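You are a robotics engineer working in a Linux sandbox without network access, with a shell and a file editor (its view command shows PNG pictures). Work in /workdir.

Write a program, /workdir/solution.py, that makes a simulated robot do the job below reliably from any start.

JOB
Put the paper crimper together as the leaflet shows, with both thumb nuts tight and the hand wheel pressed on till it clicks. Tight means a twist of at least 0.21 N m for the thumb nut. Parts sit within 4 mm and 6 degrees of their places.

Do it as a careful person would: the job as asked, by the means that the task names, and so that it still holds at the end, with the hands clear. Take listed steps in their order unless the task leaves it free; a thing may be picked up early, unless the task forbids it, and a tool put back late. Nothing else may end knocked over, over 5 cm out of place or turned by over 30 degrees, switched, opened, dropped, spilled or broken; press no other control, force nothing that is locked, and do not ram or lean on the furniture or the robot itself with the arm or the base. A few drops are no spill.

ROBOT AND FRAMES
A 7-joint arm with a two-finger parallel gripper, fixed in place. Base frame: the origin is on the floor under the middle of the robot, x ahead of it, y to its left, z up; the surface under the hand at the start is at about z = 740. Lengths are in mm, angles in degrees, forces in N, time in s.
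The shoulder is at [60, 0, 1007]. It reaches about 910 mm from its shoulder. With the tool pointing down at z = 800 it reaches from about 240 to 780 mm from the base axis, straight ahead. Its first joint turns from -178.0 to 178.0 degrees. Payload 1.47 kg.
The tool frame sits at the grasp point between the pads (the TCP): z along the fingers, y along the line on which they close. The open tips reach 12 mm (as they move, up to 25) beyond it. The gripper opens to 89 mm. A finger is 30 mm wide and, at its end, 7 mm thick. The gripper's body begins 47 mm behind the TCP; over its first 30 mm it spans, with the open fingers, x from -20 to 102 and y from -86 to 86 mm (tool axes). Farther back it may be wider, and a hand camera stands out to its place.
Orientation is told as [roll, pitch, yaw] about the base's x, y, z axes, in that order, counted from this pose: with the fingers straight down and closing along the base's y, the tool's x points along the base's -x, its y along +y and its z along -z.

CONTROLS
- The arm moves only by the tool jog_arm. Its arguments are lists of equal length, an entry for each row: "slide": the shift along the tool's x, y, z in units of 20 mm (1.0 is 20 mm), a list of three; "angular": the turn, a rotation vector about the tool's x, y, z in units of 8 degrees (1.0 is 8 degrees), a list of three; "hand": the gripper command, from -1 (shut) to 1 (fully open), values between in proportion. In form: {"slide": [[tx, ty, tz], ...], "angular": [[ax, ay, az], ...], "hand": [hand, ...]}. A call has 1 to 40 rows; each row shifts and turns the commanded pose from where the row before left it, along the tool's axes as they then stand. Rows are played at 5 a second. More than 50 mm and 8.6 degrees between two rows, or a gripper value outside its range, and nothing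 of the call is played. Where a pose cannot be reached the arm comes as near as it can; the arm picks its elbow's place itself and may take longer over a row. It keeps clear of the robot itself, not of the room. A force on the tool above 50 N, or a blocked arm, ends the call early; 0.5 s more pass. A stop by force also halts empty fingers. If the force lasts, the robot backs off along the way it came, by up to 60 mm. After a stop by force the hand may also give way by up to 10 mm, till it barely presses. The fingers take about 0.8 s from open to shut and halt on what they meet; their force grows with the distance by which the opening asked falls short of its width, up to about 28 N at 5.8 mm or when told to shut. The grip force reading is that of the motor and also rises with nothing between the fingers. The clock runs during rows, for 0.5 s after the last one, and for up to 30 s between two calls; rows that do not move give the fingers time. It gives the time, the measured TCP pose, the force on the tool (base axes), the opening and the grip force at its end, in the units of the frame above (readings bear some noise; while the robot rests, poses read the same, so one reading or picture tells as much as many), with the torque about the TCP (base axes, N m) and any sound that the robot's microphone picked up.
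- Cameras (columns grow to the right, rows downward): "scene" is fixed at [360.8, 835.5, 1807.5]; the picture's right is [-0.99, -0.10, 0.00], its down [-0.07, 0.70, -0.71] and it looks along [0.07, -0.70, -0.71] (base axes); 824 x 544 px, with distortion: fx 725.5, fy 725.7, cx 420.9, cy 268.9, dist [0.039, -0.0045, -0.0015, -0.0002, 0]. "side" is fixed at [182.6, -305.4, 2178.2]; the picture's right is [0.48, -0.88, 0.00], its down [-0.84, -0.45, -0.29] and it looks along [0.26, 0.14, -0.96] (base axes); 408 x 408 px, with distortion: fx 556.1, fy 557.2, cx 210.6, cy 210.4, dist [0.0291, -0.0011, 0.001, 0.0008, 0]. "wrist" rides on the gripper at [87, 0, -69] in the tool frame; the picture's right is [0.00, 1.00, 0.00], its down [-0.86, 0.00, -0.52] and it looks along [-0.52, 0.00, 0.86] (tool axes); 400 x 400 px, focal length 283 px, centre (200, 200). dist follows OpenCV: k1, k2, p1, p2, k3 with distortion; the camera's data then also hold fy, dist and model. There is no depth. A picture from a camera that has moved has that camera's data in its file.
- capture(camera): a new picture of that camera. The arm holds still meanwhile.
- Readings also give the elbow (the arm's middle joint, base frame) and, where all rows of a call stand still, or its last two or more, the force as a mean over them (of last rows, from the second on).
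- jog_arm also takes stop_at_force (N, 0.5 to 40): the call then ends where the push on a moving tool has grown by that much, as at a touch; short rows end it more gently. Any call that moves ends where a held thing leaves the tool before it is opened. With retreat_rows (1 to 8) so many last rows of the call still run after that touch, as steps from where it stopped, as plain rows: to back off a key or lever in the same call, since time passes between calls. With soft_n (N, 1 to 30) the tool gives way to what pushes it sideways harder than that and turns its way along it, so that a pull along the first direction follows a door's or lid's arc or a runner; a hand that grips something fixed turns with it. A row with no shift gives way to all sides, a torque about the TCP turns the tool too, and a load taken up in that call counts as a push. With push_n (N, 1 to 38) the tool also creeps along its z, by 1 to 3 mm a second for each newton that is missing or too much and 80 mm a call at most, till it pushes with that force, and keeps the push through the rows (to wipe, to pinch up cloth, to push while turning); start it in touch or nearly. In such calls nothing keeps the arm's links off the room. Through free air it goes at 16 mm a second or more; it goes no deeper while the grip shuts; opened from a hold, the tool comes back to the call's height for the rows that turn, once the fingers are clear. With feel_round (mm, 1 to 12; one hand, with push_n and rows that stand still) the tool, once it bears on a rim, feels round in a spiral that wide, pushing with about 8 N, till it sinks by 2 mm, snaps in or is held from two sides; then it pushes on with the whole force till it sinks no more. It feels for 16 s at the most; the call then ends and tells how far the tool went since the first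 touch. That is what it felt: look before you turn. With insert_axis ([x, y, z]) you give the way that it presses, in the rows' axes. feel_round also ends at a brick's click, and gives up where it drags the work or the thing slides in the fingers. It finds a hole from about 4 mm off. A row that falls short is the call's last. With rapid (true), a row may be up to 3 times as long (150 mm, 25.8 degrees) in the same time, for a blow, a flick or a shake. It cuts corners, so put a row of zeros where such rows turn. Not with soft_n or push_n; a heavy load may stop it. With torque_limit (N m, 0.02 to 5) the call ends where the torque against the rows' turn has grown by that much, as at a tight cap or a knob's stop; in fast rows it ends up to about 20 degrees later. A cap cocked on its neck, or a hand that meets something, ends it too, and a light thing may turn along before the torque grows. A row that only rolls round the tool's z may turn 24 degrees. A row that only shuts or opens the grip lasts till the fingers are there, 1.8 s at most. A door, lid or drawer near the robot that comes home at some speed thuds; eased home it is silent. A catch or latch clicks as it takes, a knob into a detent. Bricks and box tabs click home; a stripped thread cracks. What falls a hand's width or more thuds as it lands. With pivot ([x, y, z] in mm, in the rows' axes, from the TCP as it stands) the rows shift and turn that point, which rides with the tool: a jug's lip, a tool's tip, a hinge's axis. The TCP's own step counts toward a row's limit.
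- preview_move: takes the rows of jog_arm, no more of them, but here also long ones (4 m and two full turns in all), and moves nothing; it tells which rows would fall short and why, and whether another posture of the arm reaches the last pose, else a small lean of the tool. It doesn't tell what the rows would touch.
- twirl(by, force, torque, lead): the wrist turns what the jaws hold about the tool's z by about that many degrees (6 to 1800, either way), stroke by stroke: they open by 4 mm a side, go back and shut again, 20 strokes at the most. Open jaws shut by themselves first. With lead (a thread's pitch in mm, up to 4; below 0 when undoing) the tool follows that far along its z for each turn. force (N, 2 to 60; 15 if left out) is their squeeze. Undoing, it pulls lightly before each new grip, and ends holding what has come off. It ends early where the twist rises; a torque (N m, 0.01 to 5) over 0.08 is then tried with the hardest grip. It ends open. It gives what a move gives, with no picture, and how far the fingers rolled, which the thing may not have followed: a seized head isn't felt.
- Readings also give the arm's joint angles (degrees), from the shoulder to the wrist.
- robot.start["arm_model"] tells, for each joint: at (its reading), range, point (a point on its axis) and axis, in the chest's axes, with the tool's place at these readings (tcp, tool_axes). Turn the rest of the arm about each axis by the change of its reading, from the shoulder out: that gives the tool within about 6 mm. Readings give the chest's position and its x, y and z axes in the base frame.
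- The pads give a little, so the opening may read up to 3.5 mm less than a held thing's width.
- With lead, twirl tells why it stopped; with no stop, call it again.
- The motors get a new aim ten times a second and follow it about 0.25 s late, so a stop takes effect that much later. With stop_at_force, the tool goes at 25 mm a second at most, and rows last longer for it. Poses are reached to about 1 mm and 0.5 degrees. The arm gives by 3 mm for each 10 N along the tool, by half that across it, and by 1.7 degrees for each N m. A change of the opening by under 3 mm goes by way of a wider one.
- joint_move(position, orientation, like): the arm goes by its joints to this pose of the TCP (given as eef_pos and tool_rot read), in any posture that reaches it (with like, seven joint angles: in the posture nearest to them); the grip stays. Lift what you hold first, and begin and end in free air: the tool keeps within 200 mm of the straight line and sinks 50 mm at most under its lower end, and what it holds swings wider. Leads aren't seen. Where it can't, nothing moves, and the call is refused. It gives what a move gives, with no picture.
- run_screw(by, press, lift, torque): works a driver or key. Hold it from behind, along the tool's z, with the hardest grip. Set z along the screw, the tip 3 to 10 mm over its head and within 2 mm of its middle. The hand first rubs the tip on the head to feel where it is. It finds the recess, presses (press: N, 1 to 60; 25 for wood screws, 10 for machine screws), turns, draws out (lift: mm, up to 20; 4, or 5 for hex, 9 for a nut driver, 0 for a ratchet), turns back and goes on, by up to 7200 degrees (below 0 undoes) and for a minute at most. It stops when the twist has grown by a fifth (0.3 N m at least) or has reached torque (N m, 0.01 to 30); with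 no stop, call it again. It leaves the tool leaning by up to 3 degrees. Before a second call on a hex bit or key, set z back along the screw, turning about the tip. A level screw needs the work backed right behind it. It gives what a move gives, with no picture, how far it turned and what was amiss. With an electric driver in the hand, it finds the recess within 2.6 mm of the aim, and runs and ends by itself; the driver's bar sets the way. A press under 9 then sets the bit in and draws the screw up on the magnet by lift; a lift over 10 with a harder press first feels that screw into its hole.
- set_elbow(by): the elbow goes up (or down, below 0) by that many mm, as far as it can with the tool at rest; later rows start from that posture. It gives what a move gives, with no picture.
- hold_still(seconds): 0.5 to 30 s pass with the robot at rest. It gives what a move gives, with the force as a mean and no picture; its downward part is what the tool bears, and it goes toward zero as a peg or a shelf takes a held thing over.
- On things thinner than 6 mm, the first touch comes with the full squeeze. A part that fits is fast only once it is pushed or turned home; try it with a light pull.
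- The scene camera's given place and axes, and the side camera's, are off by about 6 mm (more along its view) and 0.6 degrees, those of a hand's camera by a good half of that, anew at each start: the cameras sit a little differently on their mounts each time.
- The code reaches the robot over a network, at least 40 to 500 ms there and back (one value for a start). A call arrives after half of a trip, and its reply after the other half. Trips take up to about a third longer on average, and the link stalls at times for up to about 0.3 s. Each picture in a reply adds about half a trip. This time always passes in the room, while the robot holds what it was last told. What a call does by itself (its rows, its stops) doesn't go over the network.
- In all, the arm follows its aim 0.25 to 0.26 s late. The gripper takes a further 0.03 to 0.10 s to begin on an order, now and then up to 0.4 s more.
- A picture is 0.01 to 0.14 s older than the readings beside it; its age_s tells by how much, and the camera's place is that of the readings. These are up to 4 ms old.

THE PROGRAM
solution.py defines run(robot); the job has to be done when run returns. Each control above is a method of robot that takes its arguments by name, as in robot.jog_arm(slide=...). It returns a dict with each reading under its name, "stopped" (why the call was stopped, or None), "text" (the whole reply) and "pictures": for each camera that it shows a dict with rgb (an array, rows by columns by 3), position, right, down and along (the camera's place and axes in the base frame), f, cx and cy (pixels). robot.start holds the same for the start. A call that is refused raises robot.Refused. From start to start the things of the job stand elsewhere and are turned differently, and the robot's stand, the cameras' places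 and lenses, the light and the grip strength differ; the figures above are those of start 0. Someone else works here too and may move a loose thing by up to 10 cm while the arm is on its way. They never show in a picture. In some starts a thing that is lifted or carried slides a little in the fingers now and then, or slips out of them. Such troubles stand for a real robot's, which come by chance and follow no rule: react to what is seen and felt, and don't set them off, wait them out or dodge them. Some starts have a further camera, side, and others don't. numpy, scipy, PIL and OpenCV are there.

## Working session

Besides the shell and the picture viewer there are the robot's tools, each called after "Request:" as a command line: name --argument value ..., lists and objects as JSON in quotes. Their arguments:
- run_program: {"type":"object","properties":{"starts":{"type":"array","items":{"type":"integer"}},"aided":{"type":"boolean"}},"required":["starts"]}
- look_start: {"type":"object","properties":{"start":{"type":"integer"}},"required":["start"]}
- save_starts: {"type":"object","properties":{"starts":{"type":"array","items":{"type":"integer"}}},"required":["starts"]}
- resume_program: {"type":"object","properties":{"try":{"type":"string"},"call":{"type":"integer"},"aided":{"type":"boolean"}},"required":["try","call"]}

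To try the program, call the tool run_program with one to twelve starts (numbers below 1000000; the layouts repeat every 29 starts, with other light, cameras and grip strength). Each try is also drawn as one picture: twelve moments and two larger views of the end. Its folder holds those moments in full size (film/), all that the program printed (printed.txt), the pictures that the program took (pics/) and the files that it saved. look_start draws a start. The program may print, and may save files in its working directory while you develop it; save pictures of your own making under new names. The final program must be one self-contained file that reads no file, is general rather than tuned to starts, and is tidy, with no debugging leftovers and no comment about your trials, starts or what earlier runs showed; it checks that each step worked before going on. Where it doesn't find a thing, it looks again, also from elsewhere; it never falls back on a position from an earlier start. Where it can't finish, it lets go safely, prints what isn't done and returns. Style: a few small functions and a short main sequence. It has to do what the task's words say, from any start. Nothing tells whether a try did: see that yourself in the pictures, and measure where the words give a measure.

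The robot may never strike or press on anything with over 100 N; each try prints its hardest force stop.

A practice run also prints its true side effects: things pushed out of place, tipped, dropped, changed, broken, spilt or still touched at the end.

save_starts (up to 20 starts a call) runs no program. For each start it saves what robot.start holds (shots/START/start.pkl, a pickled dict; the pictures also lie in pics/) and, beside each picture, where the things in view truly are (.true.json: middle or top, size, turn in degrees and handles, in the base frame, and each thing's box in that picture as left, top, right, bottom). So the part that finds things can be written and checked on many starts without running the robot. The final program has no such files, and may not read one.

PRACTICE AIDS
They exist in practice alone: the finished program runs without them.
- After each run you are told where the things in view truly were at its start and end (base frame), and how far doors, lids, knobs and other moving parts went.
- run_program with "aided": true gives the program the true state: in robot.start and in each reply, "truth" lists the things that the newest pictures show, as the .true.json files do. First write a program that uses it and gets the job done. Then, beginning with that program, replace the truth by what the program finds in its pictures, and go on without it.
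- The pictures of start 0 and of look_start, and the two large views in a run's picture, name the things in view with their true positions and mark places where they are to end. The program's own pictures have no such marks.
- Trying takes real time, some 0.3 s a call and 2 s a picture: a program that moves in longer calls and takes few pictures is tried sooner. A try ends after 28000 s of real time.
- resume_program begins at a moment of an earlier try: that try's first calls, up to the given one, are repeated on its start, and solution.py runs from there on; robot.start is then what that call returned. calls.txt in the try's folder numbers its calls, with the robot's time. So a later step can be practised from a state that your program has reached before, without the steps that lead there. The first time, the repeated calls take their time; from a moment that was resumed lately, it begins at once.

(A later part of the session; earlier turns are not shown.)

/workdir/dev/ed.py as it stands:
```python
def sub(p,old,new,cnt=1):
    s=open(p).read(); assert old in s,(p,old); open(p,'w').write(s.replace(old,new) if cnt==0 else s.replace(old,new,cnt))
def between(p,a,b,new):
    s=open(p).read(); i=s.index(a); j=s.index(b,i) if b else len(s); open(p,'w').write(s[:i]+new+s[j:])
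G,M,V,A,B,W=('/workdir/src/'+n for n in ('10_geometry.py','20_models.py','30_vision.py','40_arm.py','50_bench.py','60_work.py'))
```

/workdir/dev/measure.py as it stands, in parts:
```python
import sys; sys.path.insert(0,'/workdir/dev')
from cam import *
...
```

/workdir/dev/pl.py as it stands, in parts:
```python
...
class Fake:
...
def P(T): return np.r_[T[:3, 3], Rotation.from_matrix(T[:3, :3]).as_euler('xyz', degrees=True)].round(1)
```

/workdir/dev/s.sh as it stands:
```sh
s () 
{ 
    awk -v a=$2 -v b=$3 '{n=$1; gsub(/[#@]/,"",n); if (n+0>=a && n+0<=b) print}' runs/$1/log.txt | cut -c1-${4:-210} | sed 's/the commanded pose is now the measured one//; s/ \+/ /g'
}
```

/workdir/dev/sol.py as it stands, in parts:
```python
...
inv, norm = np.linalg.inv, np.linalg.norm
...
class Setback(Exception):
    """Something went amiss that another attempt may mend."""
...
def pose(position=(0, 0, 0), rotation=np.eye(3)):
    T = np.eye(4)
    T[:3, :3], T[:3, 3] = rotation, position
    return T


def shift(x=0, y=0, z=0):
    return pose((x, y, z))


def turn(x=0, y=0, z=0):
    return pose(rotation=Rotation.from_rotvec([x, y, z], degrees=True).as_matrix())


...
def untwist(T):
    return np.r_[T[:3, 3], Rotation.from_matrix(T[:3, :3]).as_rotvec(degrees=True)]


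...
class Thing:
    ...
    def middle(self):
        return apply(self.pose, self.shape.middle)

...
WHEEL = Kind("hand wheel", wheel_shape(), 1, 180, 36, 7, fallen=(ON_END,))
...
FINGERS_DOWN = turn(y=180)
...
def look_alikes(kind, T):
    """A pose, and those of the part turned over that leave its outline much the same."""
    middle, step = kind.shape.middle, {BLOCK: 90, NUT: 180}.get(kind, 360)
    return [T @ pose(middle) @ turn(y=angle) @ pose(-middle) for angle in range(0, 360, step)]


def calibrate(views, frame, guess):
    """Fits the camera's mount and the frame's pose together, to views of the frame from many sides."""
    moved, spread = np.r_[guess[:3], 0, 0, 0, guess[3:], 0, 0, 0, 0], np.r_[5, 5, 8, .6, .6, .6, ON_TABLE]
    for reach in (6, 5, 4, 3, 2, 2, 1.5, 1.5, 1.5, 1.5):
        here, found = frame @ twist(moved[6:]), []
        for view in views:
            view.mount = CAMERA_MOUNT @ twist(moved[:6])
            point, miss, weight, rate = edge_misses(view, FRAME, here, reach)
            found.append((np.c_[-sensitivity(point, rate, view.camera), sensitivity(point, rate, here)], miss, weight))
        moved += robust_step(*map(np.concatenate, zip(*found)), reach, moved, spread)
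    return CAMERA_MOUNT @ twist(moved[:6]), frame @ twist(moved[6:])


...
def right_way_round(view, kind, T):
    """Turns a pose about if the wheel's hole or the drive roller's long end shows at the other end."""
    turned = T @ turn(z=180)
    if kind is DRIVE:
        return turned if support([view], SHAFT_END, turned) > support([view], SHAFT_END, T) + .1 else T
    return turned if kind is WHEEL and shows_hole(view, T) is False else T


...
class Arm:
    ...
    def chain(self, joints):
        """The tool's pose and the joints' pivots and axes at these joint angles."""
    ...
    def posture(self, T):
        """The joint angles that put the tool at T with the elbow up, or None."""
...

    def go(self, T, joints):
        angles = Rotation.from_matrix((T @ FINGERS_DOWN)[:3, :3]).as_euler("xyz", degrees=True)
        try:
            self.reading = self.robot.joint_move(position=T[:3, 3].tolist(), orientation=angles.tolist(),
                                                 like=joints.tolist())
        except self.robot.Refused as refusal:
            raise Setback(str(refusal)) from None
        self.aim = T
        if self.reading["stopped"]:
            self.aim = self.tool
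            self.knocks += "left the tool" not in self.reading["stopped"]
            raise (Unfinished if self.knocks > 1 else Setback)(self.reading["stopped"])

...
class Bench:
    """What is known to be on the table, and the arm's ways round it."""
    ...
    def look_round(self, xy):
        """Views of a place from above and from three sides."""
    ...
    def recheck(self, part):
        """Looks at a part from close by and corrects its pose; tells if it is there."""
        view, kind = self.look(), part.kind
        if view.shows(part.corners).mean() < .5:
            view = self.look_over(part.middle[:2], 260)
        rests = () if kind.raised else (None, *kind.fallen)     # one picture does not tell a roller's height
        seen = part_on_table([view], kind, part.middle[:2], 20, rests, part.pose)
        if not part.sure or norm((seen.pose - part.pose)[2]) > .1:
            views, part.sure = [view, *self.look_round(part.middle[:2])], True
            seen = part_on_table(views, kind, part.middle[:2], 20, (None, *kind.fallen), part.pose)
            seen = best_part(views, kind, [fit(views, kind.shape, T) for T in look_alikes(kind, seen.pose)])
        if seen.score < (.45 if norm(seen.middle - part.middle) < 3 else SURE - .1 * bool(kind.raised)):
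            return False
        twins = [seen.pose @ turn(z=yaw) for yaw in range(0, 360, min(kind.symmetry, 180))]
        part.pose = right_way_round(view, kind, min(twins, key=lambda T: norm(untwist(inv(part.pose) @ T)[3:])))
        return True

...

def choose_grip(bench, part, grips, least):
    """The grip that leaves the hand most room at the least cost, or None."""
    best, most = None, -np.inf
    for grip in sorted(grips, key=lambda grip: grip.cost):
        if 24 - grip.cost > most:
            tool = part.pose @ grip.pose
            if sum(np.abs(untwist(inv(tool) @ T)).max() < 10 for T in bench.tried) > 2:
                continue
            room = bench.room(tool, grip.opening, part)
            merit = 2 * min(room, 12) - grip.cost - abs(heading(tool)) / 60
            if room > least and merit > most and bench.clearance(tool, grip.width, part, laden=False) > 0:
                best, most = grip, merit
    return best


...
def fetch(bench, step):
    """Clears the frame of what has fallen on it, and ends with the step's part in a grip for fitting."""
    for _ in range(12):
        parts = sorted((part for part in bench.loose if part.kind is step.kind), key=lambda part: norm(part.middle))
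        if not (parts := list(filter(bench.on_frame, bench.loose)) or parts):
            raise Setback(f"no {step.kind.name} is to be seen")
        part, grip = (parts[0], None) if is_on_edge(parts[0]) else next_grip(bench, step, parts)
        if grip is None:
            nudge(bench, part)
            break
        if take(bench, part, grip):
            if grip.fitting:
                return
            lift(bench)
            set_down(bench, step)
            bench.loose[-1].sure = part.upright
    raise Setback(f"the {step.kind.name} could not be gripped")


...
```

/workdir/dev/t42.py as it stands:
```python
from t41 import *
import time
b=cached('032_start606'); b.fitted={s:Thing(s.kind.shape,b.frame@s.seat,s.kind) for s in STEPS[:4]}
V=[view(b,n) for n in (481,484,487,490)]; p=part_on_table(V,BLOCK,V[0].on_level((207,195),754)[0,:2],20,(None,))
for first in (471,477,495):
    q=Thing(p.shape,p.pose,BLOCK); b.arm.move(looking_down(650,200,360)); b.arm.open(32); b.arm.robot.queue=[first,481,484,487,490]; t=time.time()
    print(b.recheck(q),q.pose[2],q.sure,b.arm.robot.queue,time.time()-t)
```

Request:
run_program --starts '[635,636,637,638,639,640,641,642,643,644,645,646]' --aided true

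```text
start 635: the program ran to its end; ended at 1117 s after 515 calls; force stops 0; side effects: none; picture: runs/033_start635/film.png
truly, at the start (base frame, mm): bearing block middle [752.0, 169.0, 754.0], turned -97.0 degrees; bearing block middle [730.0, 20.0, 754.0], turned 49.0 degrees; bearing block middle [548.0, -87.0, 754.0], turned -81.0 degrees; bearing block middle [701.0, 294.0, 754.0], turned -123.0 degrees; drive roller middle [401.0, 193.0, 761.0], turned 180.0 degrees; top roller middle [465.0, 202.0, 761.0], turned 180.0 degrees; paper guide middle [741.0, 81.0, 748.0], turned 88.0 degrees; paper guide middle [352.0, -100.0, 748.0], turned 143.0 degrees; bridge plate middle [671.0, -121.0, 750.0], turned 142.0 degrees; thumb nut middle [866.0, -224.0, 747.0], turned 15.0 degrees; thumb nut middle [450.0, -17.0, 747.0], turned 6.0 degrees; hand wheel middle [617.0, -252.0, 758.0], turned 130.0 degrees; roller rest middle [432.0, 202.0, 751.0], turned -90.0 degrees
truly, at the end (base frame, mm): bearing block middle [619.0, -10.0, 800.0], turned -90.0 degrees; bearing block middle [619.0, -10.0, 772.0], turned 90.0 degrees; bearing block middle [618.0, 91.0, 772.0], turned -90.0 degrees; bearing block middle [618.0, 91.0, 800.0], turned -90.0 degrees; drive roller middle [618.0, 29.0, 780.0], turned -180.0 degrees; top roller middle [619.0, 39.0, 808.0], turned 0.0 degrees; paper guide middle [576.0, 40.0, 792.0], turned 90.0 degrees; paper guide middle [662.0, 40.0, 792.0], turned 90.0 degrees; bridge plate middle [619.0, 40.0, 825.0], turned 90.0 degrees; thumb nut middle [639.0, -10.0, 842.0], turned -137.0 degrees; thumb nut middle [597.0, 90.0, 842.0], turned -7.0 degrees; hand wheel middle [619.0, -42.0, 780.0], turned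 2.0 degrees; roller rest middle [433.0, 202.0, 751.0], turned -90.0 degrees
The paper crimper is put together.

start 636: the program ran to its end; ended at 1079 s after 482 calls; force stops 0; side effects: none; picture: runs/033_start636/film.png
truly, at the start (base frame, mm): bearing block middle [511.0, 27.0, 754.0], turned -65.0 degrees; bearing block middle [528.0, -225.0, 754.0], turned -25.0 degrees; bearing block middle [741.0, 8.0, 754.0], turned -94.0 degrees; bearing block middle [380.0, 88.0, 754.0], turned 142.0 degrees; drive roller middle [600.0, 103.0, 761.0], turned 155.0 degrees; top roller middle [663.0, 85.0, 761.0], turned 155.0 degrees; paper guide middle [584.0, -477.0, 748.0], turned -121.0 degrees; paper guide middle [610.0, -250.0, 748.0], turned 111.0 degrees; bridge plate middle [397.0, -144.0, 750.0], turned 114.0 degrees; thumb nut middle [675.0, -14.0, 747.0], turned -140.0 degrees; thumb nut middle [662.0, -431.0, 747.0], turned -155.0 degrees; hand wheel middle [745.0, -300.0, 758.0], turned 92.0 degrees
truly, at the end (base frame, mm): bearing block middle [617.0, -159.0, 772.0], turned -90.0 degrees; bearing block middle [617.0, -59.0, 800.0], turned 90.0 degrees; bearing block middle [617.0, -159.0, 800.0], turned -90.0 degrees; bearing block middle [618.0, -59.0, 772.0], turned 90.0 degrees; drive roller middle [618.0, -121.0, 780.0], turned -180.0 degrees; top roller middle [617.0, -110.0, 808.0], turned -180.0 degrees; paper guide middle [576.0, -110.0, 792.0], turned -90.0 degrees; paper guide middle [660.0, -110.0, 792.0], turned -90.0 degrees; bridge plate middle [617.0, -110.0, 825.0], turned -90.0 degrees; thumb nut middle [597.0, -60.0, 842.0], turned 135.0 degrees; thumb nut middle [639.0, -160.0, 842.0], turned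 174.0 degrees; hand wheel middle [618.0, -192.0, 780.0], turned 10.0 degrees; roller rest middle [633.0, 99.0, 751.0], turned -115.0 degrees; black straw middle [473.0, 263.0, 745.0], turned -91.0 degrees; black straw middle [520.0, 271.0, 745.0], turned -88.0 degrees; blue straw middle [567.0, 265.0, 745.0], turned -91.0 degrees
The paper crimper is put together.

start 637: the program ran to its end; ended at 1013 s after 420 calls; force stops 0; side effects: none; picture: runs/033_start637/film.png
truly, at the start (base frame, mm): bearing block middle [463.0, -90.0, 754.0], turned -84.0 degrees; bearing block middle [678.0, -7.0, 754.0], turned -174.0 degrees; bearing block middle [731.0, -261.0, 754.0], turned -141.0 degrees; bearing block middle [362.0, -58.0, 754.0], turned 148.0 degrees; drive roller middle [540.0, 86.0, 761.0], turned 178.0 degrees; top roller middle [604.0, 94.0, 761.0], turned 178.0 degrees; paper guide middle [461.0, -13.0, 748.0], turned 157.0 degrees; paper guide middle [405.0, -293.0, 748.0], turned 71.0 degrees; bridge plate middle [422.0, -176.0, 750.0], turned 21.0 degrees; thumb nut middle [790.0, -441.0, 747.0], turned 110.0 degrees; thumb nut middle [716.0, -114.0, 747.0], turned -1.0 degrees; hand wheel middle [595.0, -243.0, 758.0], turned 105.0 degrees
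truly, at the end (base frame, mm): bearing block middle [618.0, -160.0, 772.0], turned -90.0 degrees; bearing block middle [618.0, -59.0, 800.0], turned -90.0 degrees; bearing block middle [619.0, -160.0, 800.0], turned -90.0 degrees; bearing block middle [618.0, -59.0, 772.0], turned 90.0 degrees; drive roller middle [618.0, -121.0, 780.0], turned -180.0 degrees; top roller middle [618.0, -110.0, 808.0], turned 0.0 degrees; paper guide middle [662.0, -110.0, 792.0], turned 90.0 degrees; paper guide middle [576.0, -110.0, 792.0], turned 90.0 degrees; bridge plate middle [618.0, -111.0, 825.0], turned -90.0 degrees; thumb nut middle [639.0, -160.0, 842.0], turned 109.0 degrees; thumb nut middle [597.0, -60.0, 842.0], turned -143.0 degrees; hand wheel middle [618.0, -192.0, 780.0], turned 1.0 degrees; roller rest middle [571.0, 95.0, 751.0], turned -92.0 degrees; black straw middle [473.0, 263.0, 745.0], turned -91.0 degrees; black straw middle [520.0, 271.0, 745.0], turned -88.0 degrees; blue straw middle [567.0, 265.0, 745.0], turned -91.0 degrees
The paper crimper is put together.

start 638: the program ran to its end; ended at 1268 s after 564 calls; force stops 0; side effects: none; picture: runs/033_start638/film.png
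truly, at the start (base frame, mm): bearing block middle [684.0, 116.0, 754.0], turned 135.0 degrees; bearing block middle [655.0, -195.0, 754.0], turned 73.0 degrees; bearing block middle [768.0, 174.0, 754.0], turned 125.0 degrees; bearing block middle [458.0, 101.0, 754.0], turned 76.0 degrees; drive roller middle [544.0, 105.0, 761.0], turned 173.0 degrees; top roller middle [609.0, 108.0, 761.0], turned 173.0 degrees; paper guide middle [354.0, -126.0, 748.0], turned -98.0 degrees; paper guide middle [420.0, -8.0, 748.0], turned -5.0 degrees; bridge plate middle [417.0, -362.0, 750.0], turned -2.0 degrees; thumb nut middle [684.0, -300.0, 747.0], turned -6.0 degrees; thumb nut middle [730.0, -190.0, 747.0], turned 57.0 degrees; hand wheel middle [699.0, -356.0, 758.0], turned 81.0 degrees
truly, at the end (base frame, mm): bearing block middle [619.0, -9.0, 800.0], turned -90.0 degrees; bearing block middle [618.0, -110.0, 772.0], turned 90.0 degrees; bearing block middle [618.0, -111.0, 800.0], turned -90.0 degrees; bearing block middle [618.0, -9.0, 772.0], turned 90.0 degrees; drive roller middle [618.0, -72.0, 780.0], turned 0.0 degrees; top roller middle [619.0, -60.0, 808.0], turned 180.0 degrees; paper guide middle [661.0, -59.0, 792.0], turned -90.0 degrees; paper guide middle [575.0, -60.0, 792.0], turned -90.0 degrees; bridge plate middle [618.0, -60.0, 825.0], turned -90.0 degrees; thumb nut middle [597.0, -10.0, 842.0], turned 15.0 degrees; thumb nut middle [639.0, -110.0, 842.0], turned -179.0 degrees; hand wheel middle [618.0, -142.0, 780.0], turned 1.0 degrees; roller rest middle [576.0, 112.0, 751.0], turned -97.0 degrees; black straw middle [473.0, 313.0, 745.0], turned -91.0 degrees
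The paper crimper is put together.

start 639: the program ran to its end; ended at 1188 s after 548 calls; force stops 0; side effects: none; picture: runs/033_start639/film.png
truly, at the start (base frame, mm): bearing block middle [420.0, -201.0, 754.0], turned -27.0 degrees; bearing block middle [689.0, 95.0, 754.0], turned -153.0 degrees; bearing block middle [373.0, 28.0, 754.0], turned -107.0 degrees; bearing block middle [737.0, -11.0, 754.0], turned 163.0 degrees; drive roller middle [491.0, 100.0, 761.0], turned -178.0 degrees; top roller middle [554.0, 112.0, 761.0], turned -178.0 degrees; paper guide middle [324.0, -222.0, 748.0], turned -94.0 degrees; paper guide middle [461.0, -23.0, 748.0], turned 32.0 degrees; bridge plate middle [598.0, -229.0, 750.0], turned 131.0 degrees; thumb nut middle [697.0, -198.0, 747.0], turned -98.0 degrees; thumb nut middle [717.0, -357.0, 747.0], turned -156.0 degrees; hand wheel middle [799.0, -330.0, 758.0], turned 66.0 degrees
truly, at the end (base frame, mm): bearing block middle [618.0, -110.0, 772.0], turned -89.0 degrees; bearing block middle [617.0, -9.0, 800.0], turned -90.0 degrees; bearing block middle [618.0, -9.0, 772.0], turned -90.0 degrees; bearing block middle [618.0, -110.0, 800.0], turned 90.0 degrees; drive roller middle [618.0, -72.0, 780.0], turned -180.0 degrees; top roller middle [617.0, -61.0, 808.0], turned -180.0 degrees; paper guide middle [661.0, -60.0, 792.0], turned -90.0 degrees; paper guide middle [576.0, -60.0, 792.0], turned 90.0 degrees; bridge plate middle [618.0, -60.0, 825.0], turned 90.0 degrees; thumb nut middle [597.0, -10.0, 842.0], turned -147.0 degrees; thumb nut middle [639.0, -110.0, 842.0], turned -164.0 degrees; hand wheel middle [618.0, -142.0, 780.0], turned 178.0 degrees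; roller rest middle [522.0, 111.0, 751.0], turned -88.0 degrees; black straw middle [473.0, 313.0, 745.0], turned -91.0 degrees
The paper crimper is put together.

start 640: the program ran to its end; ended at 1312 s after 664 calls; force stops 0; side effects: none; picture: runs/033_start640/film.png
truly, at the start (base frame, mm): bearing block middle [682.0, 144.0, 754.0], turned -101.0 degrees; bearing block middle [564.0, -215.0, 754.0], turned 117.0 degrees; bearing block middle [625.0, 197.0, 754.0], turned -84.0 degrees; bearing block middle [712.0, 73.0, 754.0], turned -177.0 degrees; drive roller middle [504.0, 141.0, 761.0], turned 176.0 degrees; top roller middle [568.0, 147.0, 761.0], turned 176.0 degrees; paper guide middle [689.0, -429.0, 748.0], turned 82.0 degrees; paper guide middle [475.0, -299.0, 748.0], turned -48.0 degrees; bridge plate middle [419.0, -88.0, 750.0], turned -90.0 degrees; thumb nut middle [725.0, -30.0, 747.0], turned -18.0 degrees; thumb nut middle [698.0, -256.0, 747.0], turned -101.0 degrees; hand wheel middle [679.0, -196.0, 758.0], turned 58.0 degrees
truly, at the end (base frame, mm): bearing block middle [618.0, -9.0, 800.0], turned -90.0 degrees; bearing block middle [618.0, -9.0, 772.0], turned 90.0 degrees; bearing block middle [618.0, -110.0, 772.0], turned -90.0 degrees; bearing block middle [619.0, -109.0, 800.0], turned -90.0 degrees; drive roller middle [619.0, -71.0, 780.0], turned -180.0 degrees; top roller middle [619.0, -61.0, 808.0], turned 0.0 degrees; paper guide middle [576.0, -60.0, 792.0], turned 90.0 degrees; paper guide middle [661.0, -60.0, 792.0], turned -90.0 degrees; bridge plate middle [619.0, -60.0, 825.0], turned -90.0 degrees; thumb nut middle [639.0, -110.0, 842.0], turned 48.0 degrees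; thumb nut middle [597.0, -10.0, 842.0], turned -75.0 degrees; hand wheel middle [619.0, -142.0, 780.0], turned 179.0 degrees; roller rest middle [536.0, 149.0, 751.0], turned -94.0 degrees; black straw middle [473.0, 313.0, 745.0], turned -91.0 degrees
The paper crimper is put together.

start 641: the program ran to its end; ended at 1204 s after 612 calls; force stops 0; side effects: none; picture: runs/033_start641/film.png
truly, at the start (base frame, mm): bearing block middle [496.0, 74.0, 754.0], turned 129.0 degrees; bearing block middle [700.0, -42.0, 754.0], turned 101.0 degrees; bearing block middle [733.0, -115.0, 754.0], turned 9.0 degrees; bearing block middle [731.0, 143.0, 754.0], turned -51.0 degrees; drive roller middle [553.0, 35.0, 761.0], turned -180.0 degrees; top roller middle [617.0, 45.0, 761.0], turned -180.0 degrees; paper guide middle [646.0, -378.0, 748.0], turned -92.0 degrees; paper guide middle [468.0, -478.0, 748.0], turned 97.0 degrees; bridge plate middle [468.0, -139.0, 750.0], turned -5.0 degrees; thumb nut middle [682.0, -279.0, 747.0], turned -13.0 degrees; thumb nut middle [640.0, -57.0, 747.0], turned -139.0 degrees; hand wheel middle [581.0, -304.0, 758.0], turned 70.0 degrees; roller rest middle [584.0, 45.0, 751.0], turned -90.0 degrees
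truly, at the end (base frame, mm): bearing block middle [618.0, -109.0, 772.0], turned 89.0 degrees; bearing block middle [618.0, -211.0, 772.0], turned 90.0 degrees; bearing block middle [619.0, -109.0, 800.0], turned 90.0 degrees; bearing block middle [618.0, -210.0, 800.0], turned 90.0 degrees; drive roller middle [618.0, -171.0, 780.0], turned -180.0 degrees; top roller middle [618.0, -159.0, 808.0], turned 180.0 degrees; paper guide middle [575.0, -159.0, 792.0], turned -90.0 degrees; paper guide middle [661.0, -160.0, 792.0], turned 90.0 degrees; bridge plate middle [617.0, -160.0, 825.0], turned -90.0 degrees; thumb nut middle [639.0, -210.0, 842.0], turned -143.0 degrees; thumb nut middle [597.0, -110.0, 842.0], turned 107.0 degrees; hand wheel middle [618.0, -241.0, 780.0], turned -180.0 degrees; roller rest middle [584.0, 45.0, 751.0], turned -90.0 degrees; black straw middle [473.0, 213.0, 745.0], turned -91.0 degrees; black straw middle [520.0, 221.0, 745.0], turned -88.0 degrees; blue straw middle [567.0, 215.0, 745.0], turned -91.0 degrees
The paper crimper is put together.

start 642: the program ran to its end; ended at 1069 s after 447 calls; force stops 0; side effects: none; picture: runs/033_start642/film.png
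truly, at the start (base frame, mm): bearing block middle [745.0, 21.0, 754.0], turned -9.0 degrees; bearing block middle [377.0, 132.0, 754.0], turned -37.0 degrees; bearing block middle [664.0, 215.0, 754.0], turned 107.0 degrees; bearing block middle [442.0, 100.0, 754.0], turned 89.0 degrees; drive roller middle [525.0, 113.0, 761.0], turned 177.0 degrees; top roller middle [589.0, 120.0, 761.0], turned 177.0 degrees; paper guide middle [722.0, -402.0, 748.0], turned 35.0 degrees; paper guide middle [728.0, -182.0, 748.0], turned -161.0 degrees; bridge plate middle [513.0, -123.0, 750.0], turned 147.0 degrees; thumb nut middle [726.0, 84.0, 747.0], turned 128.0 degrees; thumb nut middle [403.0, -153.0, 747.0], turned 16.0 degrees; hand wheel middle [613.0, -225.0, 758.0], turned 70.0 degrees; black straw middle [473.0, 313.0, 745.0], turned -91.0 degrees; wooden bead middle [470.0, 418.0, 747.0], turned 0.0 degrees; black straw middle [520.0, 321.0, 745.0], turned -88.0 degrees; wooden bead middle [470.0, 466.0, 747.0], turned 0.0 degrees
truly, at the end (base frame, mm): bearing block middle [619.0, -110.0, 800.0], turned -90.0 degrees; bearing block middle [618.0, -9.0, 772.0], turned -90.0 degrees; bearing block middle [619.0, -9.0, 800.0], turned 90.0 degrees; bearing block middle [618.0, -110.0, 772.0], turned 90.0 degrees; drive roller middle [618.0, -71.0, 780.0], turned -180.0 degrees; top roller middle [618.0, -60.0, 808.0], turned 0.0 degrees; paper guide middle [575.0, -60.0, 792.0], turned 90.0 degrees; paper guide middle [661.0, -60.0, 792.0], turned 90.0 degrees; bridge plate middle [618.0, -60.0, 825.0], turned 90.0 degrees; thumb nut middle [639.0, -110.0, 842.0], turned 166.0 degrees; thumb nut middle [597.0, -10.0, 842.0], turned -13.0 degrees; hand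 wheel middle [618.0, -142.0, 780.0], turned 179.0 degrees; roller rest middle [557.0, 122.0, 751.0], turned -93.0 degrees; black straw middle [473.0, 313.0, 745.0], turned -91.0 degrees
The paper crimper is put together.

start 643: the program ran to its end; ended at 1133 s after 526 calls; force stops 0; side effects: none; picture: runs/033_start643/film.png
truly, at the start (base frame, mm): bearing block middle [368.0, -69.0, 754.0], turned 18.0 degrees; bearing block middle [718.0, -188.0, 754.0], turned -96.0 degrees; bearing block middle [464.0, -74.0, 754.0], turned 46.0 degrees; bearing block middle [692.0, 28.0, 754.0], turned 41.0 degrees; drive roller middle [539.0, 96.0, 761.0], turned 178.0 degrees; top roller middle [603.0, 103.0, 761.0], turned 178.0 degrees; paper guide middle [574.0, -391.0, 748.0], turned 88.0 degrees; paper guide middle [785.0, -327.0, 748.0], turned 85.0 degrees; bridge plate middle [463.0, -301.0, 750.0], turned -67.0 degrees; thumb nut middle [737.0, -117.0, 747.0], turned 39.0 degrees; thumb nut middle [659.0, -230.0, 747.0], turned 67.0 degrees; hand wheel middle [746.0, -244.0, 758.0], turned 52.0 degrees
truly, at the end (base frame, mm): bearing block middle [618.0, -59.0, 772.0], turned 90.0 degrees; bearing block middle [618.0, -160.0, 800.0], turned -90.0 degrees; bearing block middle [618.0, -160.0, 772.0], turned 90.0 degrees; bearing block middle [618.0, -59.0, 800.0], turned 90.0 degrees; drive roller middle [618.0, -122.0, 780.0], turned -180.0 degrees; top roller middle [618.0, -109.0, 808.0], turned 0.0 degrees; paper guide middle [661.0, -110.0, 792.0], turned 90.0 degrees; paper guide middle [575.0, -110.0, 792.0], turned 90.0 degrees; bridge plate middle [618.0, -109.0, 825.0], turned -90.0 degrees; thumb nut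 middle [639.0, -160.0, 842.0], turned -108.0 degrees; thumb nut middle [597.0, -60.0, 842.0], turned 72.0 degrees; hand wheel middle [618.0, -192.0, 780.0], turned 7.0 degrees; roller rest middle [570.0, 104.0, 751.0], turned -92.0 degrees; black straw middle [473.0, 263.0, 745.0], turned -91.0 degrees; black straw middle [520.0, 271.0, 745.0], turned -88.0 degrees; blue straw middle [567.0, 265.0, 745.0], turned -91.0 degrees
The paper crimper is put together.

start 644: the program ran to its end; ended at 912 s after 402 calls; force stops 0; side effects: none; picture: runs/033_start644/film.png
truly, at the start (base frame, mm): bearing block middle [739.0, -71.0, 754.0], turned 10.0 degrees; bearing block middle [477.0, -11.0, 754.0], turned 1.0 degrees; bearing block middle [600.0, -36.0, 754.0], turned 144.0 degrees; bearing block middle [671.0, 0.0, 754.0], turned -67.0 degrees; drive roller middle [529.0, 57.0, 761.0], turned 179.0 degrees; top roller middle [593.0, 65.0, 761.0], turned 179.0 degrees; paper guide middle [716.0, -260.0, 748.0], turned -21.0 degrees; paper guide middle [633.0, -359.0, 748.0], turned 173.0 degrees; bridge plate middle [424.0, -224.0, 750.0], turned 125.0 degrees; thumb nut middle [506.0, -386.0, 747.0], turned -148.0 degrees; thumb nut middle [422.0, -396.0, 747.0], turned -99.0 degrees; hand wheel middle [754.0, -420.0, 758.0], turned 100.0 degrees
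truly, at the end (base frame, mm): bearing block middle [618.0, -210.0, 800.0], turned 90.0 degrees; bearing block middle [618.0, -109.0, 772.0], turned 90.0 degrees; bearing block middle [618.0, -211.0, 772.0], turned -90.0 degrees; bearing block middle [617.0, -109.0, 800.0], turned -90.0 degrees; drive roller middle [618.0, -171.0, 780.0], turned -180.0 degrees; top roller middle [617.0, -160.0, 808.0], turned 0.0 degrees; paper guide middle [575.0, -160.0, 792.0], turned 90.0 degrees; paper guide middle [661.0, -160.0, 792.0], turned 90.0 degrees; bridge plate middle [618.0, -161.0, 825.0], turned 90.0 degrees; thumb nut middle [639.0, -210.0, 842.0], turned -166.0 degrees; thumb nut middle [597.0, -110.0, 842.0], turned -135.0 degrees; hand wheel middle [618.0, -242.0, 780.0], turned 177.0 degrees; roller rest middle [561.0, 66.0, 751.0], turned -91.0 degrees; black straw middle [473.0, 213.0, 745.0], turned -91.0 degrees; black straw middle [520.0, 221.0, 745.0], turned -88.0 degrees; blue straw middle [567.0, 215.0, 745.0], turned -91.0 degrees
The paper crimper is put together.

start 645: the program ran to its end; ended at 1163 s after 557 calls; force stops 0; side effects: none; picture: runs/033_start645/film.png
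truly, at the start (base frame, mm): bearing block middle [724.0, -22.0, 754.0], turned 57.0 degrees; bearing block middle [465.0, -93.0, 754.0], turned 94.0 degrees; bearing block middle [646.0, -33.0, 754.0], turned 81.0 degrees; bearing block middle [733.0, 79.0, 754.0], turned -84.0 degrees; drive roller middle [492.0, 37.0, 761.0], turned -174.0 degrees; top roller middle [554.0, 54.0, 761.0], turned -174.0 degrees; paper guide middle [613.0, -320.0, 748.0], turned 39.0 degrees; paper guide middle [437.0, -349.0, 748.0], turned -30.0 degrees; bridge plate middle [409.0, -239.0, 750.0], turned -144.0 degrees; thumb nut middle [721.0, -212.0, 747.0], turned 121.0 degrees; thumb nut middle [621.0, -519.0, 747.0], turned 3.0 degrees; hand wheel middle [610.0, -443.0, 758.0], turned 89.0 degrees; roller rest middle [522.0, 50.0, 751.0], turned -84.0 degrees
truly, at the end (base frame, mm): bearing block middle [618.0, -109.0, 800.0], turned -90.0 degrees; bearing block middle [619.0, -109.0, 772.0], turned 89.0 degrees; bearing block middle [618.0, -210.0, 772.0], turned 90.0 degrees; bearing block middle [618.0, -211.0, 800.0], turned -90.0 degrees; drive roller middle [618.0, -172.0, 780.0], turned 180.0 degrees; top roller middle [618.0, -160.0, 808.0], turned -180.0 degrees; paper guide middle [576.0, -160.0, 792.0], turned 90.0 degrees; paper guide middle [662.0, -160.0, 792.0], turned -90.0 degrees; bridge plate middle [618.0, -160.0, 825.0], turned 90.0 degrees; thumb nut middle [597.0, -110.0, 842.0], turned 68.0 degrees; thumb nut middle [639.0, -210.0, 842.0], turned -16.0 degrees; hand wheel middle [618.0, -243.0, 780.0], turned 178.0 degrees; roller rest middle [522.0, 50.0, 751.0], turned -84.0 degrees; black straw middle [473.0, 213.0, 745.0], turned -91.0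 degrees; black straw middle [520.0, 221.0, 745.0], turned -88.0 degrees; blue straw middle [567.0, 215.0, 745.0], turned -91.0 degrees
The paper crimper is put together.

start 646: the program ran to its end; ended at 857 s after 404 calls; force stops 0; side effects: none; picture: runs/033_start646/film.png
truly, at the start (base frame, mm): bearing block middle [426.0, -159.0, 754.0], turned 164.0 degrees; bearing block middle [673.0, -304.0, 754.0], turned 77.0 degrees; bearing block middle [752.0, 132.0, 754.0], turned -110.0 degrees; bearing block middle [677.0, 92.0, 754.0], turned -153.0 degrees; drive roller middle [473.0, 14.0, 761.0], turned 173.0 degrees; top roller middle [538.0, 16.0, 761.0], turned 173.0 degrees; paper guide middle [564.0, -385.0, 748.0], turned 102.0 degrees; paper guide middle [632.0, -503.0, 748.0], turned -146.0 degrees; bridge plate middle [431.0, -430.0, 750.0], turned -75.0 degrees; thumb nut middle [616.0, -26.0, 747.0], turned -35.0 degrees; thumb nut middle [473.0, -327.0, 747.0], turned -41.0 degrees; hand wheel middle [790.0, -415.0, 758.0], turned 96.0 degrees; roller rest middle [505.0, 20.0, 751.0], turned -97.0 degrees; black straw middle [473.0, 213.0, 745.0], turned -91.0 degrees; black straw middle [520.0, 221.0, 745.0], turned -88.0 degrees; blue straw middle [567.0, 215.0, 745.0], turned -91.0 degrees
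truly, at the end (base frame, mm): bearing block middle [619.0, -109.0, 772.0], turned 90.0 degrees; bearing block middle [618.0, -109.0, 800.0], turned 90.0 degrees; bearing block middle [617.0, -210.0, 800.0], turned 90.0 degrees; bearing block middle [618.0, -210.0, 772.0], turned -91.0 degrees; drive roller middle [618.0, -171.0, 780.0], turned -180.0 degrees; top roller middle [618.0, -159.0, 808.0], turned -180.0 degrees; paper guide middle [662.0, -160.0, 792.0], turned 90.0 degrees; paper guide middle [576.0, -160.0, 792.0], turned -90.0 degrees; bridge plate middle [619.0, -160.0, 825.0], turned 90.0 degrees; thumb nut middle [639.0, -210.0, 842.0], turned 133.0 degrees; thumb nut middle [597.0, -110.0, 842.0], turned -72.0 degrees; hand wheel middle [618.0, -242.0, 780.0], turned 179.0 degrees; roller rest middle [505.0, 20.0, 751.0], turned -97.0 degrees; black straw middle [473.0, 213.0, 745.0], turned -91.0 degrees; black straw middle [520.0, 221.0, 745.0], turned -88.0 degrees; blue straw middle [567.0, 215.0, 745.0], turned -91.0 degrees
The paper crimper is put together.
```

```bash
cd /workdir; rm -rf v/src_033; cp -r src v/src_033; python dev/sum.py 033 | cut -c1-105
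```

```text
635(L26) t1117 fitted 12 setdowns 3 The paper crimper is put together.
      @58  the bearing block is no longer there
      #145 heard: thud 
      @145 DROPPED pass bearing block at [ 25. 107. 166.]
      @208 DROPPED pass bearing block at [ -8. -58. 166.]
      @219 find_stray STRAY bearing block spot [-28.  30.  46.] -> up 0.80 s0.73 TRUE err [-0.   0.1  0. 
      @236 recheck True bearing block up 1 TRUE err [ 0.  -0.1  0. ] tilt 38
636(L27) t1079 fitted 12 setdowns 5 The paper crimper is put together.
      @28 DROPPED tilt bearing block at [-239.  196.   93.]
      @222 DROPPED tilt paper guide at [ -12. -143.   80.]
637(L28) t1013 fitted 12 setdowns 4 The paper crimper is put together.
      #98 heard: thud 
      @98 DROPPED pass bearing block at [ 42.  87. 167.]
      @151 DROPPED seat bearing block at [  0.  50. 168.]
      @165 find_stray STRAY bearing block spot [-4. 54. 74.] -> up 1.00 s0.78 TRUE err [0.7 0.3 0.2] tilt
638(L0) t1268 fitted 12 setdowns 4 The paper crimper is put together.
      @99  the fingers missed the bearing block
      @178 DROPPED pass bearing block at [ 10. -12. 167.]
      @192 find_stray STRAY bearing block spot [30. -8. 46.] -> up 0.71 s0.81 TRUE err [-0.2 -0.6  0.2] t
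      @205 recheck True bearing block up 1 TRUE err [-0.1 -0.8  0.2] tilt 45
      @274 DROPPED pass top roller at [ -1.   5. 160.]
      @285 find_stray STRAY top roller spot [-1. 13. 86.] -> up 1.00 s0.53 TRUE err [0.8 0.4 8. ] tilt 75
      @306 find_stray STRAY top roller spot [ 0. 12. 86.] -> up 0.99 s0.58 TRUE err [-0.1  1.5 -3.9] tilt
      @319 find_stray STRAY top roller spot [ -9.  68. 118.] -> up 0.97 s0.68 TRUE err [ 0.2 -0.5  0.2] t
639(L1) t1188 fitted 12 setdowns 3 The paper crimper is put together.
      @58  the bearing block is no longer there
      @207 DROPPED tilt paper guide at [-290. -162.   78.]
      @294  the bridge plate has slid in the fingers
      @333  the bridge plate has not come up
      @371 DROPPED tilt bridge plate at [-160.    0.   84.]
640(L2) t1312 fitted 12 setdowns 5 The paper crimper is put together.
      @202  the paper guide is no longer there
      @220  the paper guide is no longer there
      @289 DROPPED pass bridge plate at [-37.  -5. 156.]
      @314 recheck True bridge plate up -1 TRUE err [ 0.2 -0.6 -0. ] tilt 180
      @348 recheck True bridge plate up -0 TRUE err [0.1 0.1 0. ] tilt 90
      @421 DROPPED tilt thumb nut at [105.  29.  82.]
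      @479 recheck True thumb nut up -1 TRUE err [ 0.5 -0.5 -0.6] tilt 180
      @507 recheck True thumb nut up -1 TRUE err [ 0.2 -0.9 -0.6] tilt 180
      @526  it found no way there; nothing moved
      @553 recheck True thumb nut up -0 TRUE err [ 0.5 -0.5 -0.3] tilt 90
      @563  it found no way there; nothing moved
641(L3) t1204 fitted 12 setdowns 4 The paper crimper is put together.
      #316 heard: thud 
      @316 DROPPED pass hand wheel at [ -7. -98. 159.]
      @346 recheck True hand wheel up -0 TRUE err [0.7 0.5 0.6] tilt 0
      @350 recheck True hand wheel up -0 TRUE err [0.9 0.8 0.6] tilt 0
      @366 recheck True hand wheel up 0 TRUE err [0.6 0.4 0.6] tilt 0
      @383 recheck True hand wheel up -0 TRUE err [0.6 0.6 0.6] tilt 0
      @400 recheck True hand wheel up -0 TRUE err [0.7 0.6 0.6] tilt 0
      @429 recheck True hand wheel up 0 TRUE err [ 0.8 -0.1  0.6] tilt 0
      @433 recheck True hand wheel up -0 TRUE err [ 0.1 -0.6  0.6] tilt 0
      @450 recheck True hand wheel up -0 TRUE err [ 0.4 -0.2  0.6] tilt 0
      @466 recheck True hand wheel up -0 TRUE err [ 0.9 -0.   0.6] tilt 0
      @470 recheck True hand wheel up -0 TRUE err [ 0.1 -0.5  0.6] tilt 0
      @500 recheck True hand wheel up 0 TRUE err [0.5 0.5 0.6] tilt 0
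      @543 DROPPED tilt hand wheel at [ -15. -154.   85.]
642(L4) t1069 fitted 12 setdowns 3 The paper crimper is put together.
      @202 DROPPED tilt paper guide at [   8. -299.   81.]
      @268 DROPPED tilt bridge plate at [-118.  -54.   83.]
643(L5) t1132 fitted 12 setdowns 5 The paper crimper is put together.
      @304 DROPPED tilt thumb nut at [ 62. 125.  82.]
      @337 recheck True thumb nut up -1 TRUE err [ 0.5 -0.4 -0.6] tilt 180
      @373 recheck True thumb nut up -0 TRUE err [ 0.9 -0.2 -0.3] tilt 90
      @378 recheck True thumb nut up -0 TRUE err [ 0.8 -0.8 -0.3] tilt 90
      @458 DROPPED tilt hand wheel at [  60. -157.   86.]
644(L6) t912 fitted 12 setdowns 2 The paper crimper is put together.
      @128 DROPPED seat bearing block at [  0. -51. 167.]
      @140 find_stray STRAY bearing block spot [ -4. -51.  70.] -> up 1.00 s0.84 TRUE err [ 0.2 -0.   0.1
      @336 DROPPED tilt hand wheel at [  14. -202.   86.]
645(L7) t1163 fitted 12 setdowns 3 The paper crimper is put together.
      @35  the bearing block is no longer there
      @47 find_stray STRAY bearing block spot [-210.  112.   14.] -> up 1.00 s0.60 TRUE err [0.8 0.1 0.6]
      @73 DROPPED pass bearing block at [-47.  64. 167.]
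      @178  the bearing block has slid in the fingers
      @365 DROPPED pass thumb nut at [ 45.  -4. 155.]
      @378 find_stray STRAY thumb nut spot [49. -8. 74.] -> up 0.83 s0.41 TRUE err [ 1.9  2.1 -9. ] tilt 
      @413 find_stray STRAY thumb nut spot [28. -0. 22.] -> up -0.80 s0.46 TRUE err [  0.9 -16.5  39.3] t
      @424 find_stray STRAY thumb nut spot [47. -8. 70.] -> up 1.00 s0.72 TRUE err [ 0.5  0.1 -0.6] tilt 
646(L8) t857 fitted 12 setdowns 2 The paper crimper is put together.
      @295 DROPPED pass thumb nut at [ 20. -36. 155.]
      @307 find_stray STRAY thumb nut spot [ 16. -28. 102.] -> up 1.00 s0.78 TRUE err [-0.4 -0.3 -0.9] ti
```

```bash
cd /workdir; . dev/s.sh; s 033_start641 328 525 170 | grep -v "^#" | grep -v note_parts | grep -v "None$" | sed 's/hand wheel//; s/choose_grip//' | cut -c1-150; echo; s 033_start640 520 527 170;  s 033_start640 560 564 170; s 033_start640 198 236 170 | grep -v "^#" | cut -c1-140
```

```text
 @329 look_round ROUND [ 611. -258.] 4
 @329   [ 610.4 -280.5 752.4 -71.6 90. 0. ] of 2928 -> (array([ 612.6, -274. , 768.4, 0. , 59. , -108.4]), 35, 11.1)
 @346 look_round ROUND [ 616. -263.] 4
 @346 recheck True  [ 633.4 -268.9 752.4 -17.5 -90. 0. ] up -0 TRUE err [0.7 0.5 0.6] tilt 0
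 @346   [ 633.4 -268.9 752.4 -17.5 -90. 0. ] of 2928 -> (array([ 612.9, -274.1, 768.4, 0. , 59. , -107.5]), 35, 11.3)
 @350 recheck True  [ 622. -246.8 752.4 70.7 -90. 0. ] up -0 TRUE err [0.9 0.8 0.6] tilt 0
 @350   [ 622. -246.8 752.4 70.7 -90. 0. ] of 6 -> (array([ 611.9, -275.7, 768.6, -0. , 58. , -109.3]), 35, 11.4)
 @366 look_round ROUND [ 616. -264.] 4
 @366 recheck True  [ 599.2 -258. 752.4 162.2 -90. 0. ] up 0 TRUE err [0.6 0.4 0.6] tilt 0
 @366   [ 599.2 -258. 752.4 162.2 -90. 0. ] of 2928 -> (array([ 612.4, -275.9, 770.9, 0. , 44. , -107.8]), 35, 12.7)
 @383 look_round ROUND [ 616. -263.] 4
 @383 recheck True  [ 622. -246.5 752.4 71.7 -90. 0. ] up -0 TRUE err [0.6 0.6 0.6] tilt 0
 @383   [ 622. -246.5 752.4 71.7 -90. 0. ] of 2928 -> (array([ 612.2, -276. , 770.9, 0. , 44. , -108.3]), 35, 12.6)
 @400 look_round ROUND [ 616. -264.] 4
 @400 recheck True  [ 621.9 -246.4 752.4 71.9 -90. 0. ] up -0 TRUE err [0.7 0.6 0.6] tilt 0
 @413 set_down ----- SETDOWN  [ 614. -292.3 752.4 60. -90. 0. ]
 @413   [ 614. -292.3 752.4 60. -90. 0. ] of 6 -> (array([ 600.2, -316.2, 768.6, 0. , 58. , -120. ]), 35, 14)
 @429 look_round ROUND [ 605. -308.] 4
 @429 recheck True  [ 589.5 -299.1 752.4 150.6 -90. 0. ] up 0 TRUE err [ 0.8 -0.1 0.6] tilt 0
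 @429   [ 589.5 -299.1 752.4 150.6 -90. 0. ] of 2928 -> (array([ 604.2, -309.6, 767.3, -0. , -0. , 60.6]), 35, 14.0)
 @433 recheck True  [ 596.9 -323. 752.4 -119.9 -90. 0. ] up -0 TRUE err [ 0.1 -0.6 0.6] tilt 0
 @433   [ 596.9 -323. 752.4 -119.9 -90. 0. ] of 2928 -> (array([ 604.9, -309.1, 767.3, 0. , 0. , 60.1]), 35, 14.0)
 @450 look_round ROUND [ 606. -307.] 4
 @450 recheck True  [ 614.5 -292.1 752.4 60.5 -90. 0. ] up -0 TRUE err [ 0.4 -0.2 0.6] tilt 0
 @450   [ 614.5 -292.1 752.4 60.5 -90. 0. ] of 6 -> (array([ 600.9, -316.2, 768.6, 0. , 58. , -119.5]), 35, 14)
 @466 look_round ROUND [ 606. -308.] 4
 @466 recheck True  [ 596.3 -323.7 752.4 -119.2 -90. 0. ] up -0 TRUE err [ 0.9 -0. 0.6] tilt 0
 @466   [ 596.3 -323.7 752.4 -119.2 -90. 0. ] of 2928 -> (array([ 604.1, -309.7, 767.3, 0. , -0. , 60.8]), 35, 14.0)
 @470 recheck True  [ 597. -323.1 752.4 -119.7 -90. 0. ] up -0 TRUE err [ 0.1 -0.5 0.6] tilt 0
 @481 set_down ----- SETDOWN  [ 623. -307.9 752.4 0. -90. 0. ]
 @481   [ 623. -307.9 752.4 0. -90. 0. ] of 6 -> (array([ 595.3, -307.9, 768.6, 0. , 58. , 180. ]), 35, 14.0)
 @500 look_round ROUND [ 605. -308.] 4
 @500 recheck True  [ 623.5 -307.6 752.4 -0.5 -90. 0. ] up 0 TRUE err [0.5 0.5 0.6] tilt 0
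 @515 set_down ----- SETDOWN  [ 605. -307.9 739.6 0. 0. -100. ]
 @515   [ 605. -307.9 739.6 0. 0. -100. ] of 2 -> (array([ 604. , -313.8, 770.9, 0. , 0. , 80. ]), 36, 14.0)

#520 t960 joint err [-0.2 -0. -0.9] -> [690.4, 121.1, 825.6] [-0.1, -32.0, 120.0] F[-0.6, -0.1, 0.1] w28.0 
#521 t963 jog_a 10x[21.2 0. 33.9] w0 {'stop_at_force': 4} -> [689.0, 121.6, 785.5] [-0.1, -32.0, 120.0] F[-0.3, 0.6, -0.1] w28.0 
#522 t965 jog_a 8x[ 8.2 0. 13.1] w0 {'stop_at_force': 3} -> [691.0, 120.8, 770.5] [-0.1, -32.0, 120.0] F[0.1, -0.5, 0.5] w28.0 
#523 t966 jog_a 1x[0. 0. 0.] w42 -> [691.1, 120.7, 770.6] [-0.1, -32.0, 120.0] F[-0.2, 0.3, 0.7] w42.1 
#524 t969 jog_a 6x[-28.9 -0.2 -47.4] w42 {'stop_at_force': 15} -> [690.1, 120.0, 827.1] [-0.1, -32.0, 120.0] F[0.0, -0.3, -1.0] w42.1 
 @524 set_down ----- SETDOWN thumb nut [683.8 132.9 753.3 -60. -90. 0. ]
 @524 choose_grip thumb nut [683.8 132.9 753.3 -60. -90. 0. ] of 12 -> (array([673.4, 150.9, 769.2, 0. , 58. , 120. ]), 27, 10.8)
#525 t970 jog_a 1x[0. 0. 0.] w41 -> [690.1, 120.0, 826.9] [-0.1, -32.0, 120.0] F[-0.6, 0.8, 0.4] w40.7 
#526 t972 joint err [0.3 0.2 0.2] -> [690.4, 120.2, 887.1] [-0.1, -31.9, 120.0] F[0.6, 1.2, -0.6] w40.7 
 @526 !!!!! SETBACK it found no way there; nothing moved
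#527 t973 jog_a 1x[-4.3 -0.4 -6.9] w41 {'stop_at_force': 15} -> [690.9, 119.3, 894.8] [-0.1, -32.0, 120.0] F[-0.1, 0.3, 0.8] w40.7 
#560 t1027 joint err [ 0.1 -0.7 -0.1] -> [669.2, 150.3, 769.1] [0.3, 57.9, 119.6] F[0.0, -0.1, -0.5] w41.3 
#561 t1028 jog_a 1x[0. 0. 0.] w0 -> [668.6, 151.1, 769.1] [0.3, 57.8, 119.6] F[0.7, 0.4, 0.0] w25.9 
#562 t1031 jog_a 6x[ 46.4 0.4 -29.4] w0 {'stop_at_force': 15} -> [668.4, 150.7, 825.6] [0.4, 57.8, 119.6] F[-1.1, -0.6, 0.3] w25.9 
#563 t1032 joint err [-0.6 -0.4 -0.6] -> [667.8, 150.3, 885.9] [0.5, 57.8, 119.7] F[0.5, -0.7, -0.4] w25.9 
 @563 !!!!! SETBACK it found no way there; nothing moved
#564 t1033 jog_a 1x[ 7.2 0.8 -4.5] w0 {'stop_at_force': 15} -> [667.4, 149.8, 894.7] [0.3, 57.9, 119.6] F[0.2, 0.7, 0.6] w25.9 
 @202 look_round ROUND [ 475. -298.] 4
 @202 recheck False paper guide [ 474.5 -298. 740. -0. 0. 41.5] up 1 TRUE err [ 214.5 -131. -0. ] tilt 0
 @202 !!!!! SETBACK the paper guide is no longer there
 @204 !!!!! SETBACK the arm has no clear way
 @212 look_round ROUND [ 518. -265.] 4
 @212 note_parts nut[725 -29]0.91 plate[418 -88]0.96 nut[ 698 -256]0.92 wheel[ 679 -196]0.77 guide[ 689 -428]0.86 MISSING []
 @212 sits_in False paper guide [ 113.31 -368.75 -44. -0. 0. -7.83] s0.86
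 @212 choose_grip paper guide [ 688.5 -428.2 740. 0. 0. -7.8] of 4 -> None
 @212 choose_grip paper guide [ 688.5 -428.2 740. 0. 0. -7.8] of 1868 -> (array([ 686.4, -425.9, 769.4, -0. , 35. , 132.2]), 56, 14)
 @220 !!!!! SETBACK the arm has no clear way
 @220 !!!!! SETBACK the arm has no clear way
 @220 !!!!! SETBACK the arm has no clear way
 @220 !!!!! SETBACK the arm has no clear way
 @220 !!!!! SETBACK the arm has no clear way
 @220 !!!!! SETBACK the arm has no clear way
 @220 look_round ROUND [ 689. -428.] 1
 @220 recheck False paper guide [ 688.5 -428.2 740. 0. 0. -7.8] up 1 TRUE err [-53.5 39.2 0. ] tilt 0
 @220 !!!!! SETBACK the paper guide is no longer there
 @226 !!!!! SETBACK the arm has no clear way
 @226 !!!!! SETBACK the arm has no clear way
 @235 look_round ROUND [ 651. -366.] 4
 @235 note_parts nut[725 -29]0.91 plate[418 -88]0.96 nut[ 698 -256]0.92 wheel[ 679 -196]0.77 guide[ 635 -388]0.84 MISSING []
 @235 sits_in False paper guide [ 60.09 -328.93 -44. -0. 0. 2.85] s0.84
 @235 choose_grip paper guide [ 635.3 -388.4 740. 0. -0. 2.9] of 4 -> (array([ 630.3, -388.7, 764.1, -0. , 0. , -177.1]), 56, 14)
```

```bash
cd /workdir/dev; cat > /tmp/e.py <<'E'
import sys; sys.path.insert(0,'/workdir/dev')
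from ed import *
sub(V,"""def calibrate(views""",'''def nearest_twin(kind, T, near):
    """Of the poses at which a part's body fills the same space as at T, the nearest to another pose."""
    axis, rolls = shift(z=kind.shape.middle[2]), range(0, 360, 45 if kind is WHEEL else 360)
    twins = [T @ axis @ turn(z=yaw) @ turn(x=roll) @ inv(axis)
             for yaw, roll in product(range(0, 360, min(kind.symmetry, 180)), rolls)]
    return min(twins, key=lambda twin: norm(untwist(inv(near) @ twin)[3:]))


def calibrate(views''')
sub(B,"""        if not part.sure or norm((seen.pose - part.pose)[2]) > .1:
            views, part.sure = [view, *self.look_round(part.middle[:2])], True
""","""        if not part.sure or norm((nearest_twin(kind, seen.pose, part.pose) - part.pose)[2]) > .1:
            views = [view, *self.look_round(part.middle[:2])]
""")
sub(B,"""look_alikes(kind, seen.pose)])
""","""look_alikes(kind, seen.pose)])
            part.sure = len(views) > 3
""")
sub(B,"""        twins = [seen.pose @ turn(z=yaw) for yaw in range(0, 360, min(kind.symmetry, 180))]
        part.pose = right_way_round(view, kind, min(twins, key=lambda T: norm(untwist(inv(part.pose) @ T)[3:])))
""","""        part.pose = right_way_round(view, kind, nearest_twin(kind, seen.pose, part.pose))
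""")
sub(W,"sure = part.upright","sure = part.sure and part.upright")
sub(A,"""            raise Setback(str(refusal)) from None
""","""            if np.abs(joints - self.joints).max() < 15:
                raise Setback(str(refusal)) from None
            halfway = (joints + self.joints) / 2
            self.go(self.chain(halfway)[0], halfway)
            self.go(T, joints)
""")
sub(A,"""    def go(self, T, joints):
""",'''    def go(self, T, joints):
        """One leg; if the arm refuses it, it is tried in halves."""
''')
E
python /tmp/e.py; cat > t43.py <<'E'
from pl import *
b=Bench(Fake('033_start640')); a=b.arm
def T(p,r): return pose(p,Rotation.from_euler('xyz',r,degrees=True).as_matrix())@FINGERS_DOWN
A=a.posture(T([690.4,120.2,887.1],[0,-32,120])); 
for z in (824,887):
  B=a.posture(T([673.4,150.9,z],[0,58,120])); print(A,B)
  for j in np.linspace(A,B,5): print(P(a.chain(j)[0]@FINGERS_DOWN),j.round())
print(a.ranges)
E
python t43.py; python t42.py
```

```text
[ 0.47 55.77  0.   48.68 27.49 92.36 57.49] [ 30.85  45.54   0.    87.95 -65.11  69.18 129.08]
[690.4 120.2 887.1  -0.  -32.  120. ] [ 0. 56.  0. 49. 27. 92. 57.]
[659.6 103.2 828.3  16.8  -8.5 110.5] [ 8. 53.  0. 58.  4. 87. 75.]
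[649.6  87.5 807.   20.1  17.6 111.8] [ 16.  51.   0.  68. -19.  81.  93.]
[659.9  98.4 811.5  14.7  40.8 116.7] [ 23.  48.   0.  78. -42.  75. 111.]
[673.4 150.9 824.   -0.   58.  120. ] [ 31.  46.   0.  88. -65.  69. 129.]
[ 0.47 55.77  0.   48.68 27.49 92.36 57.49] [ 31.18  39.01   0.    88.71 -63.11  71.93 123.7 ]
[690.4 120.2 887.1  -0.  -32.  120. ] [ 0. 56.  0. 49. 27. 92. 57.]
[659.9 106.3 844.7  15.7  -9.1 111.9] [ 8. 52.  0. 59.  5. 87. 74.]
[650.   92.5 837.7  19.2  16.1 113.3] [ 16.  47.   0.  69. -18.  82.  91.]
[659.6 102.3 856.8  14.3  39.5 117.8] [ 24.  43.   0.  79. -40.  77. 107.]
[673.4 150.9 887.   -0.   58.  120. ] [ 31.  39.   0.  89. -63.  72. 124.]
[[-175. -116. -175.   30. -175.    5. -175.]
 [ 175.  118.  175.  181.  175.  178.  175.]]
True [ -0.   0.  -1. 768.] True [] 4.319827079772949
True [  0.   0.  -1. 768.] True [] 4.1593732833862305
True [ -0.  -0.  -1. 768.] True [] 4.315271854400635
```

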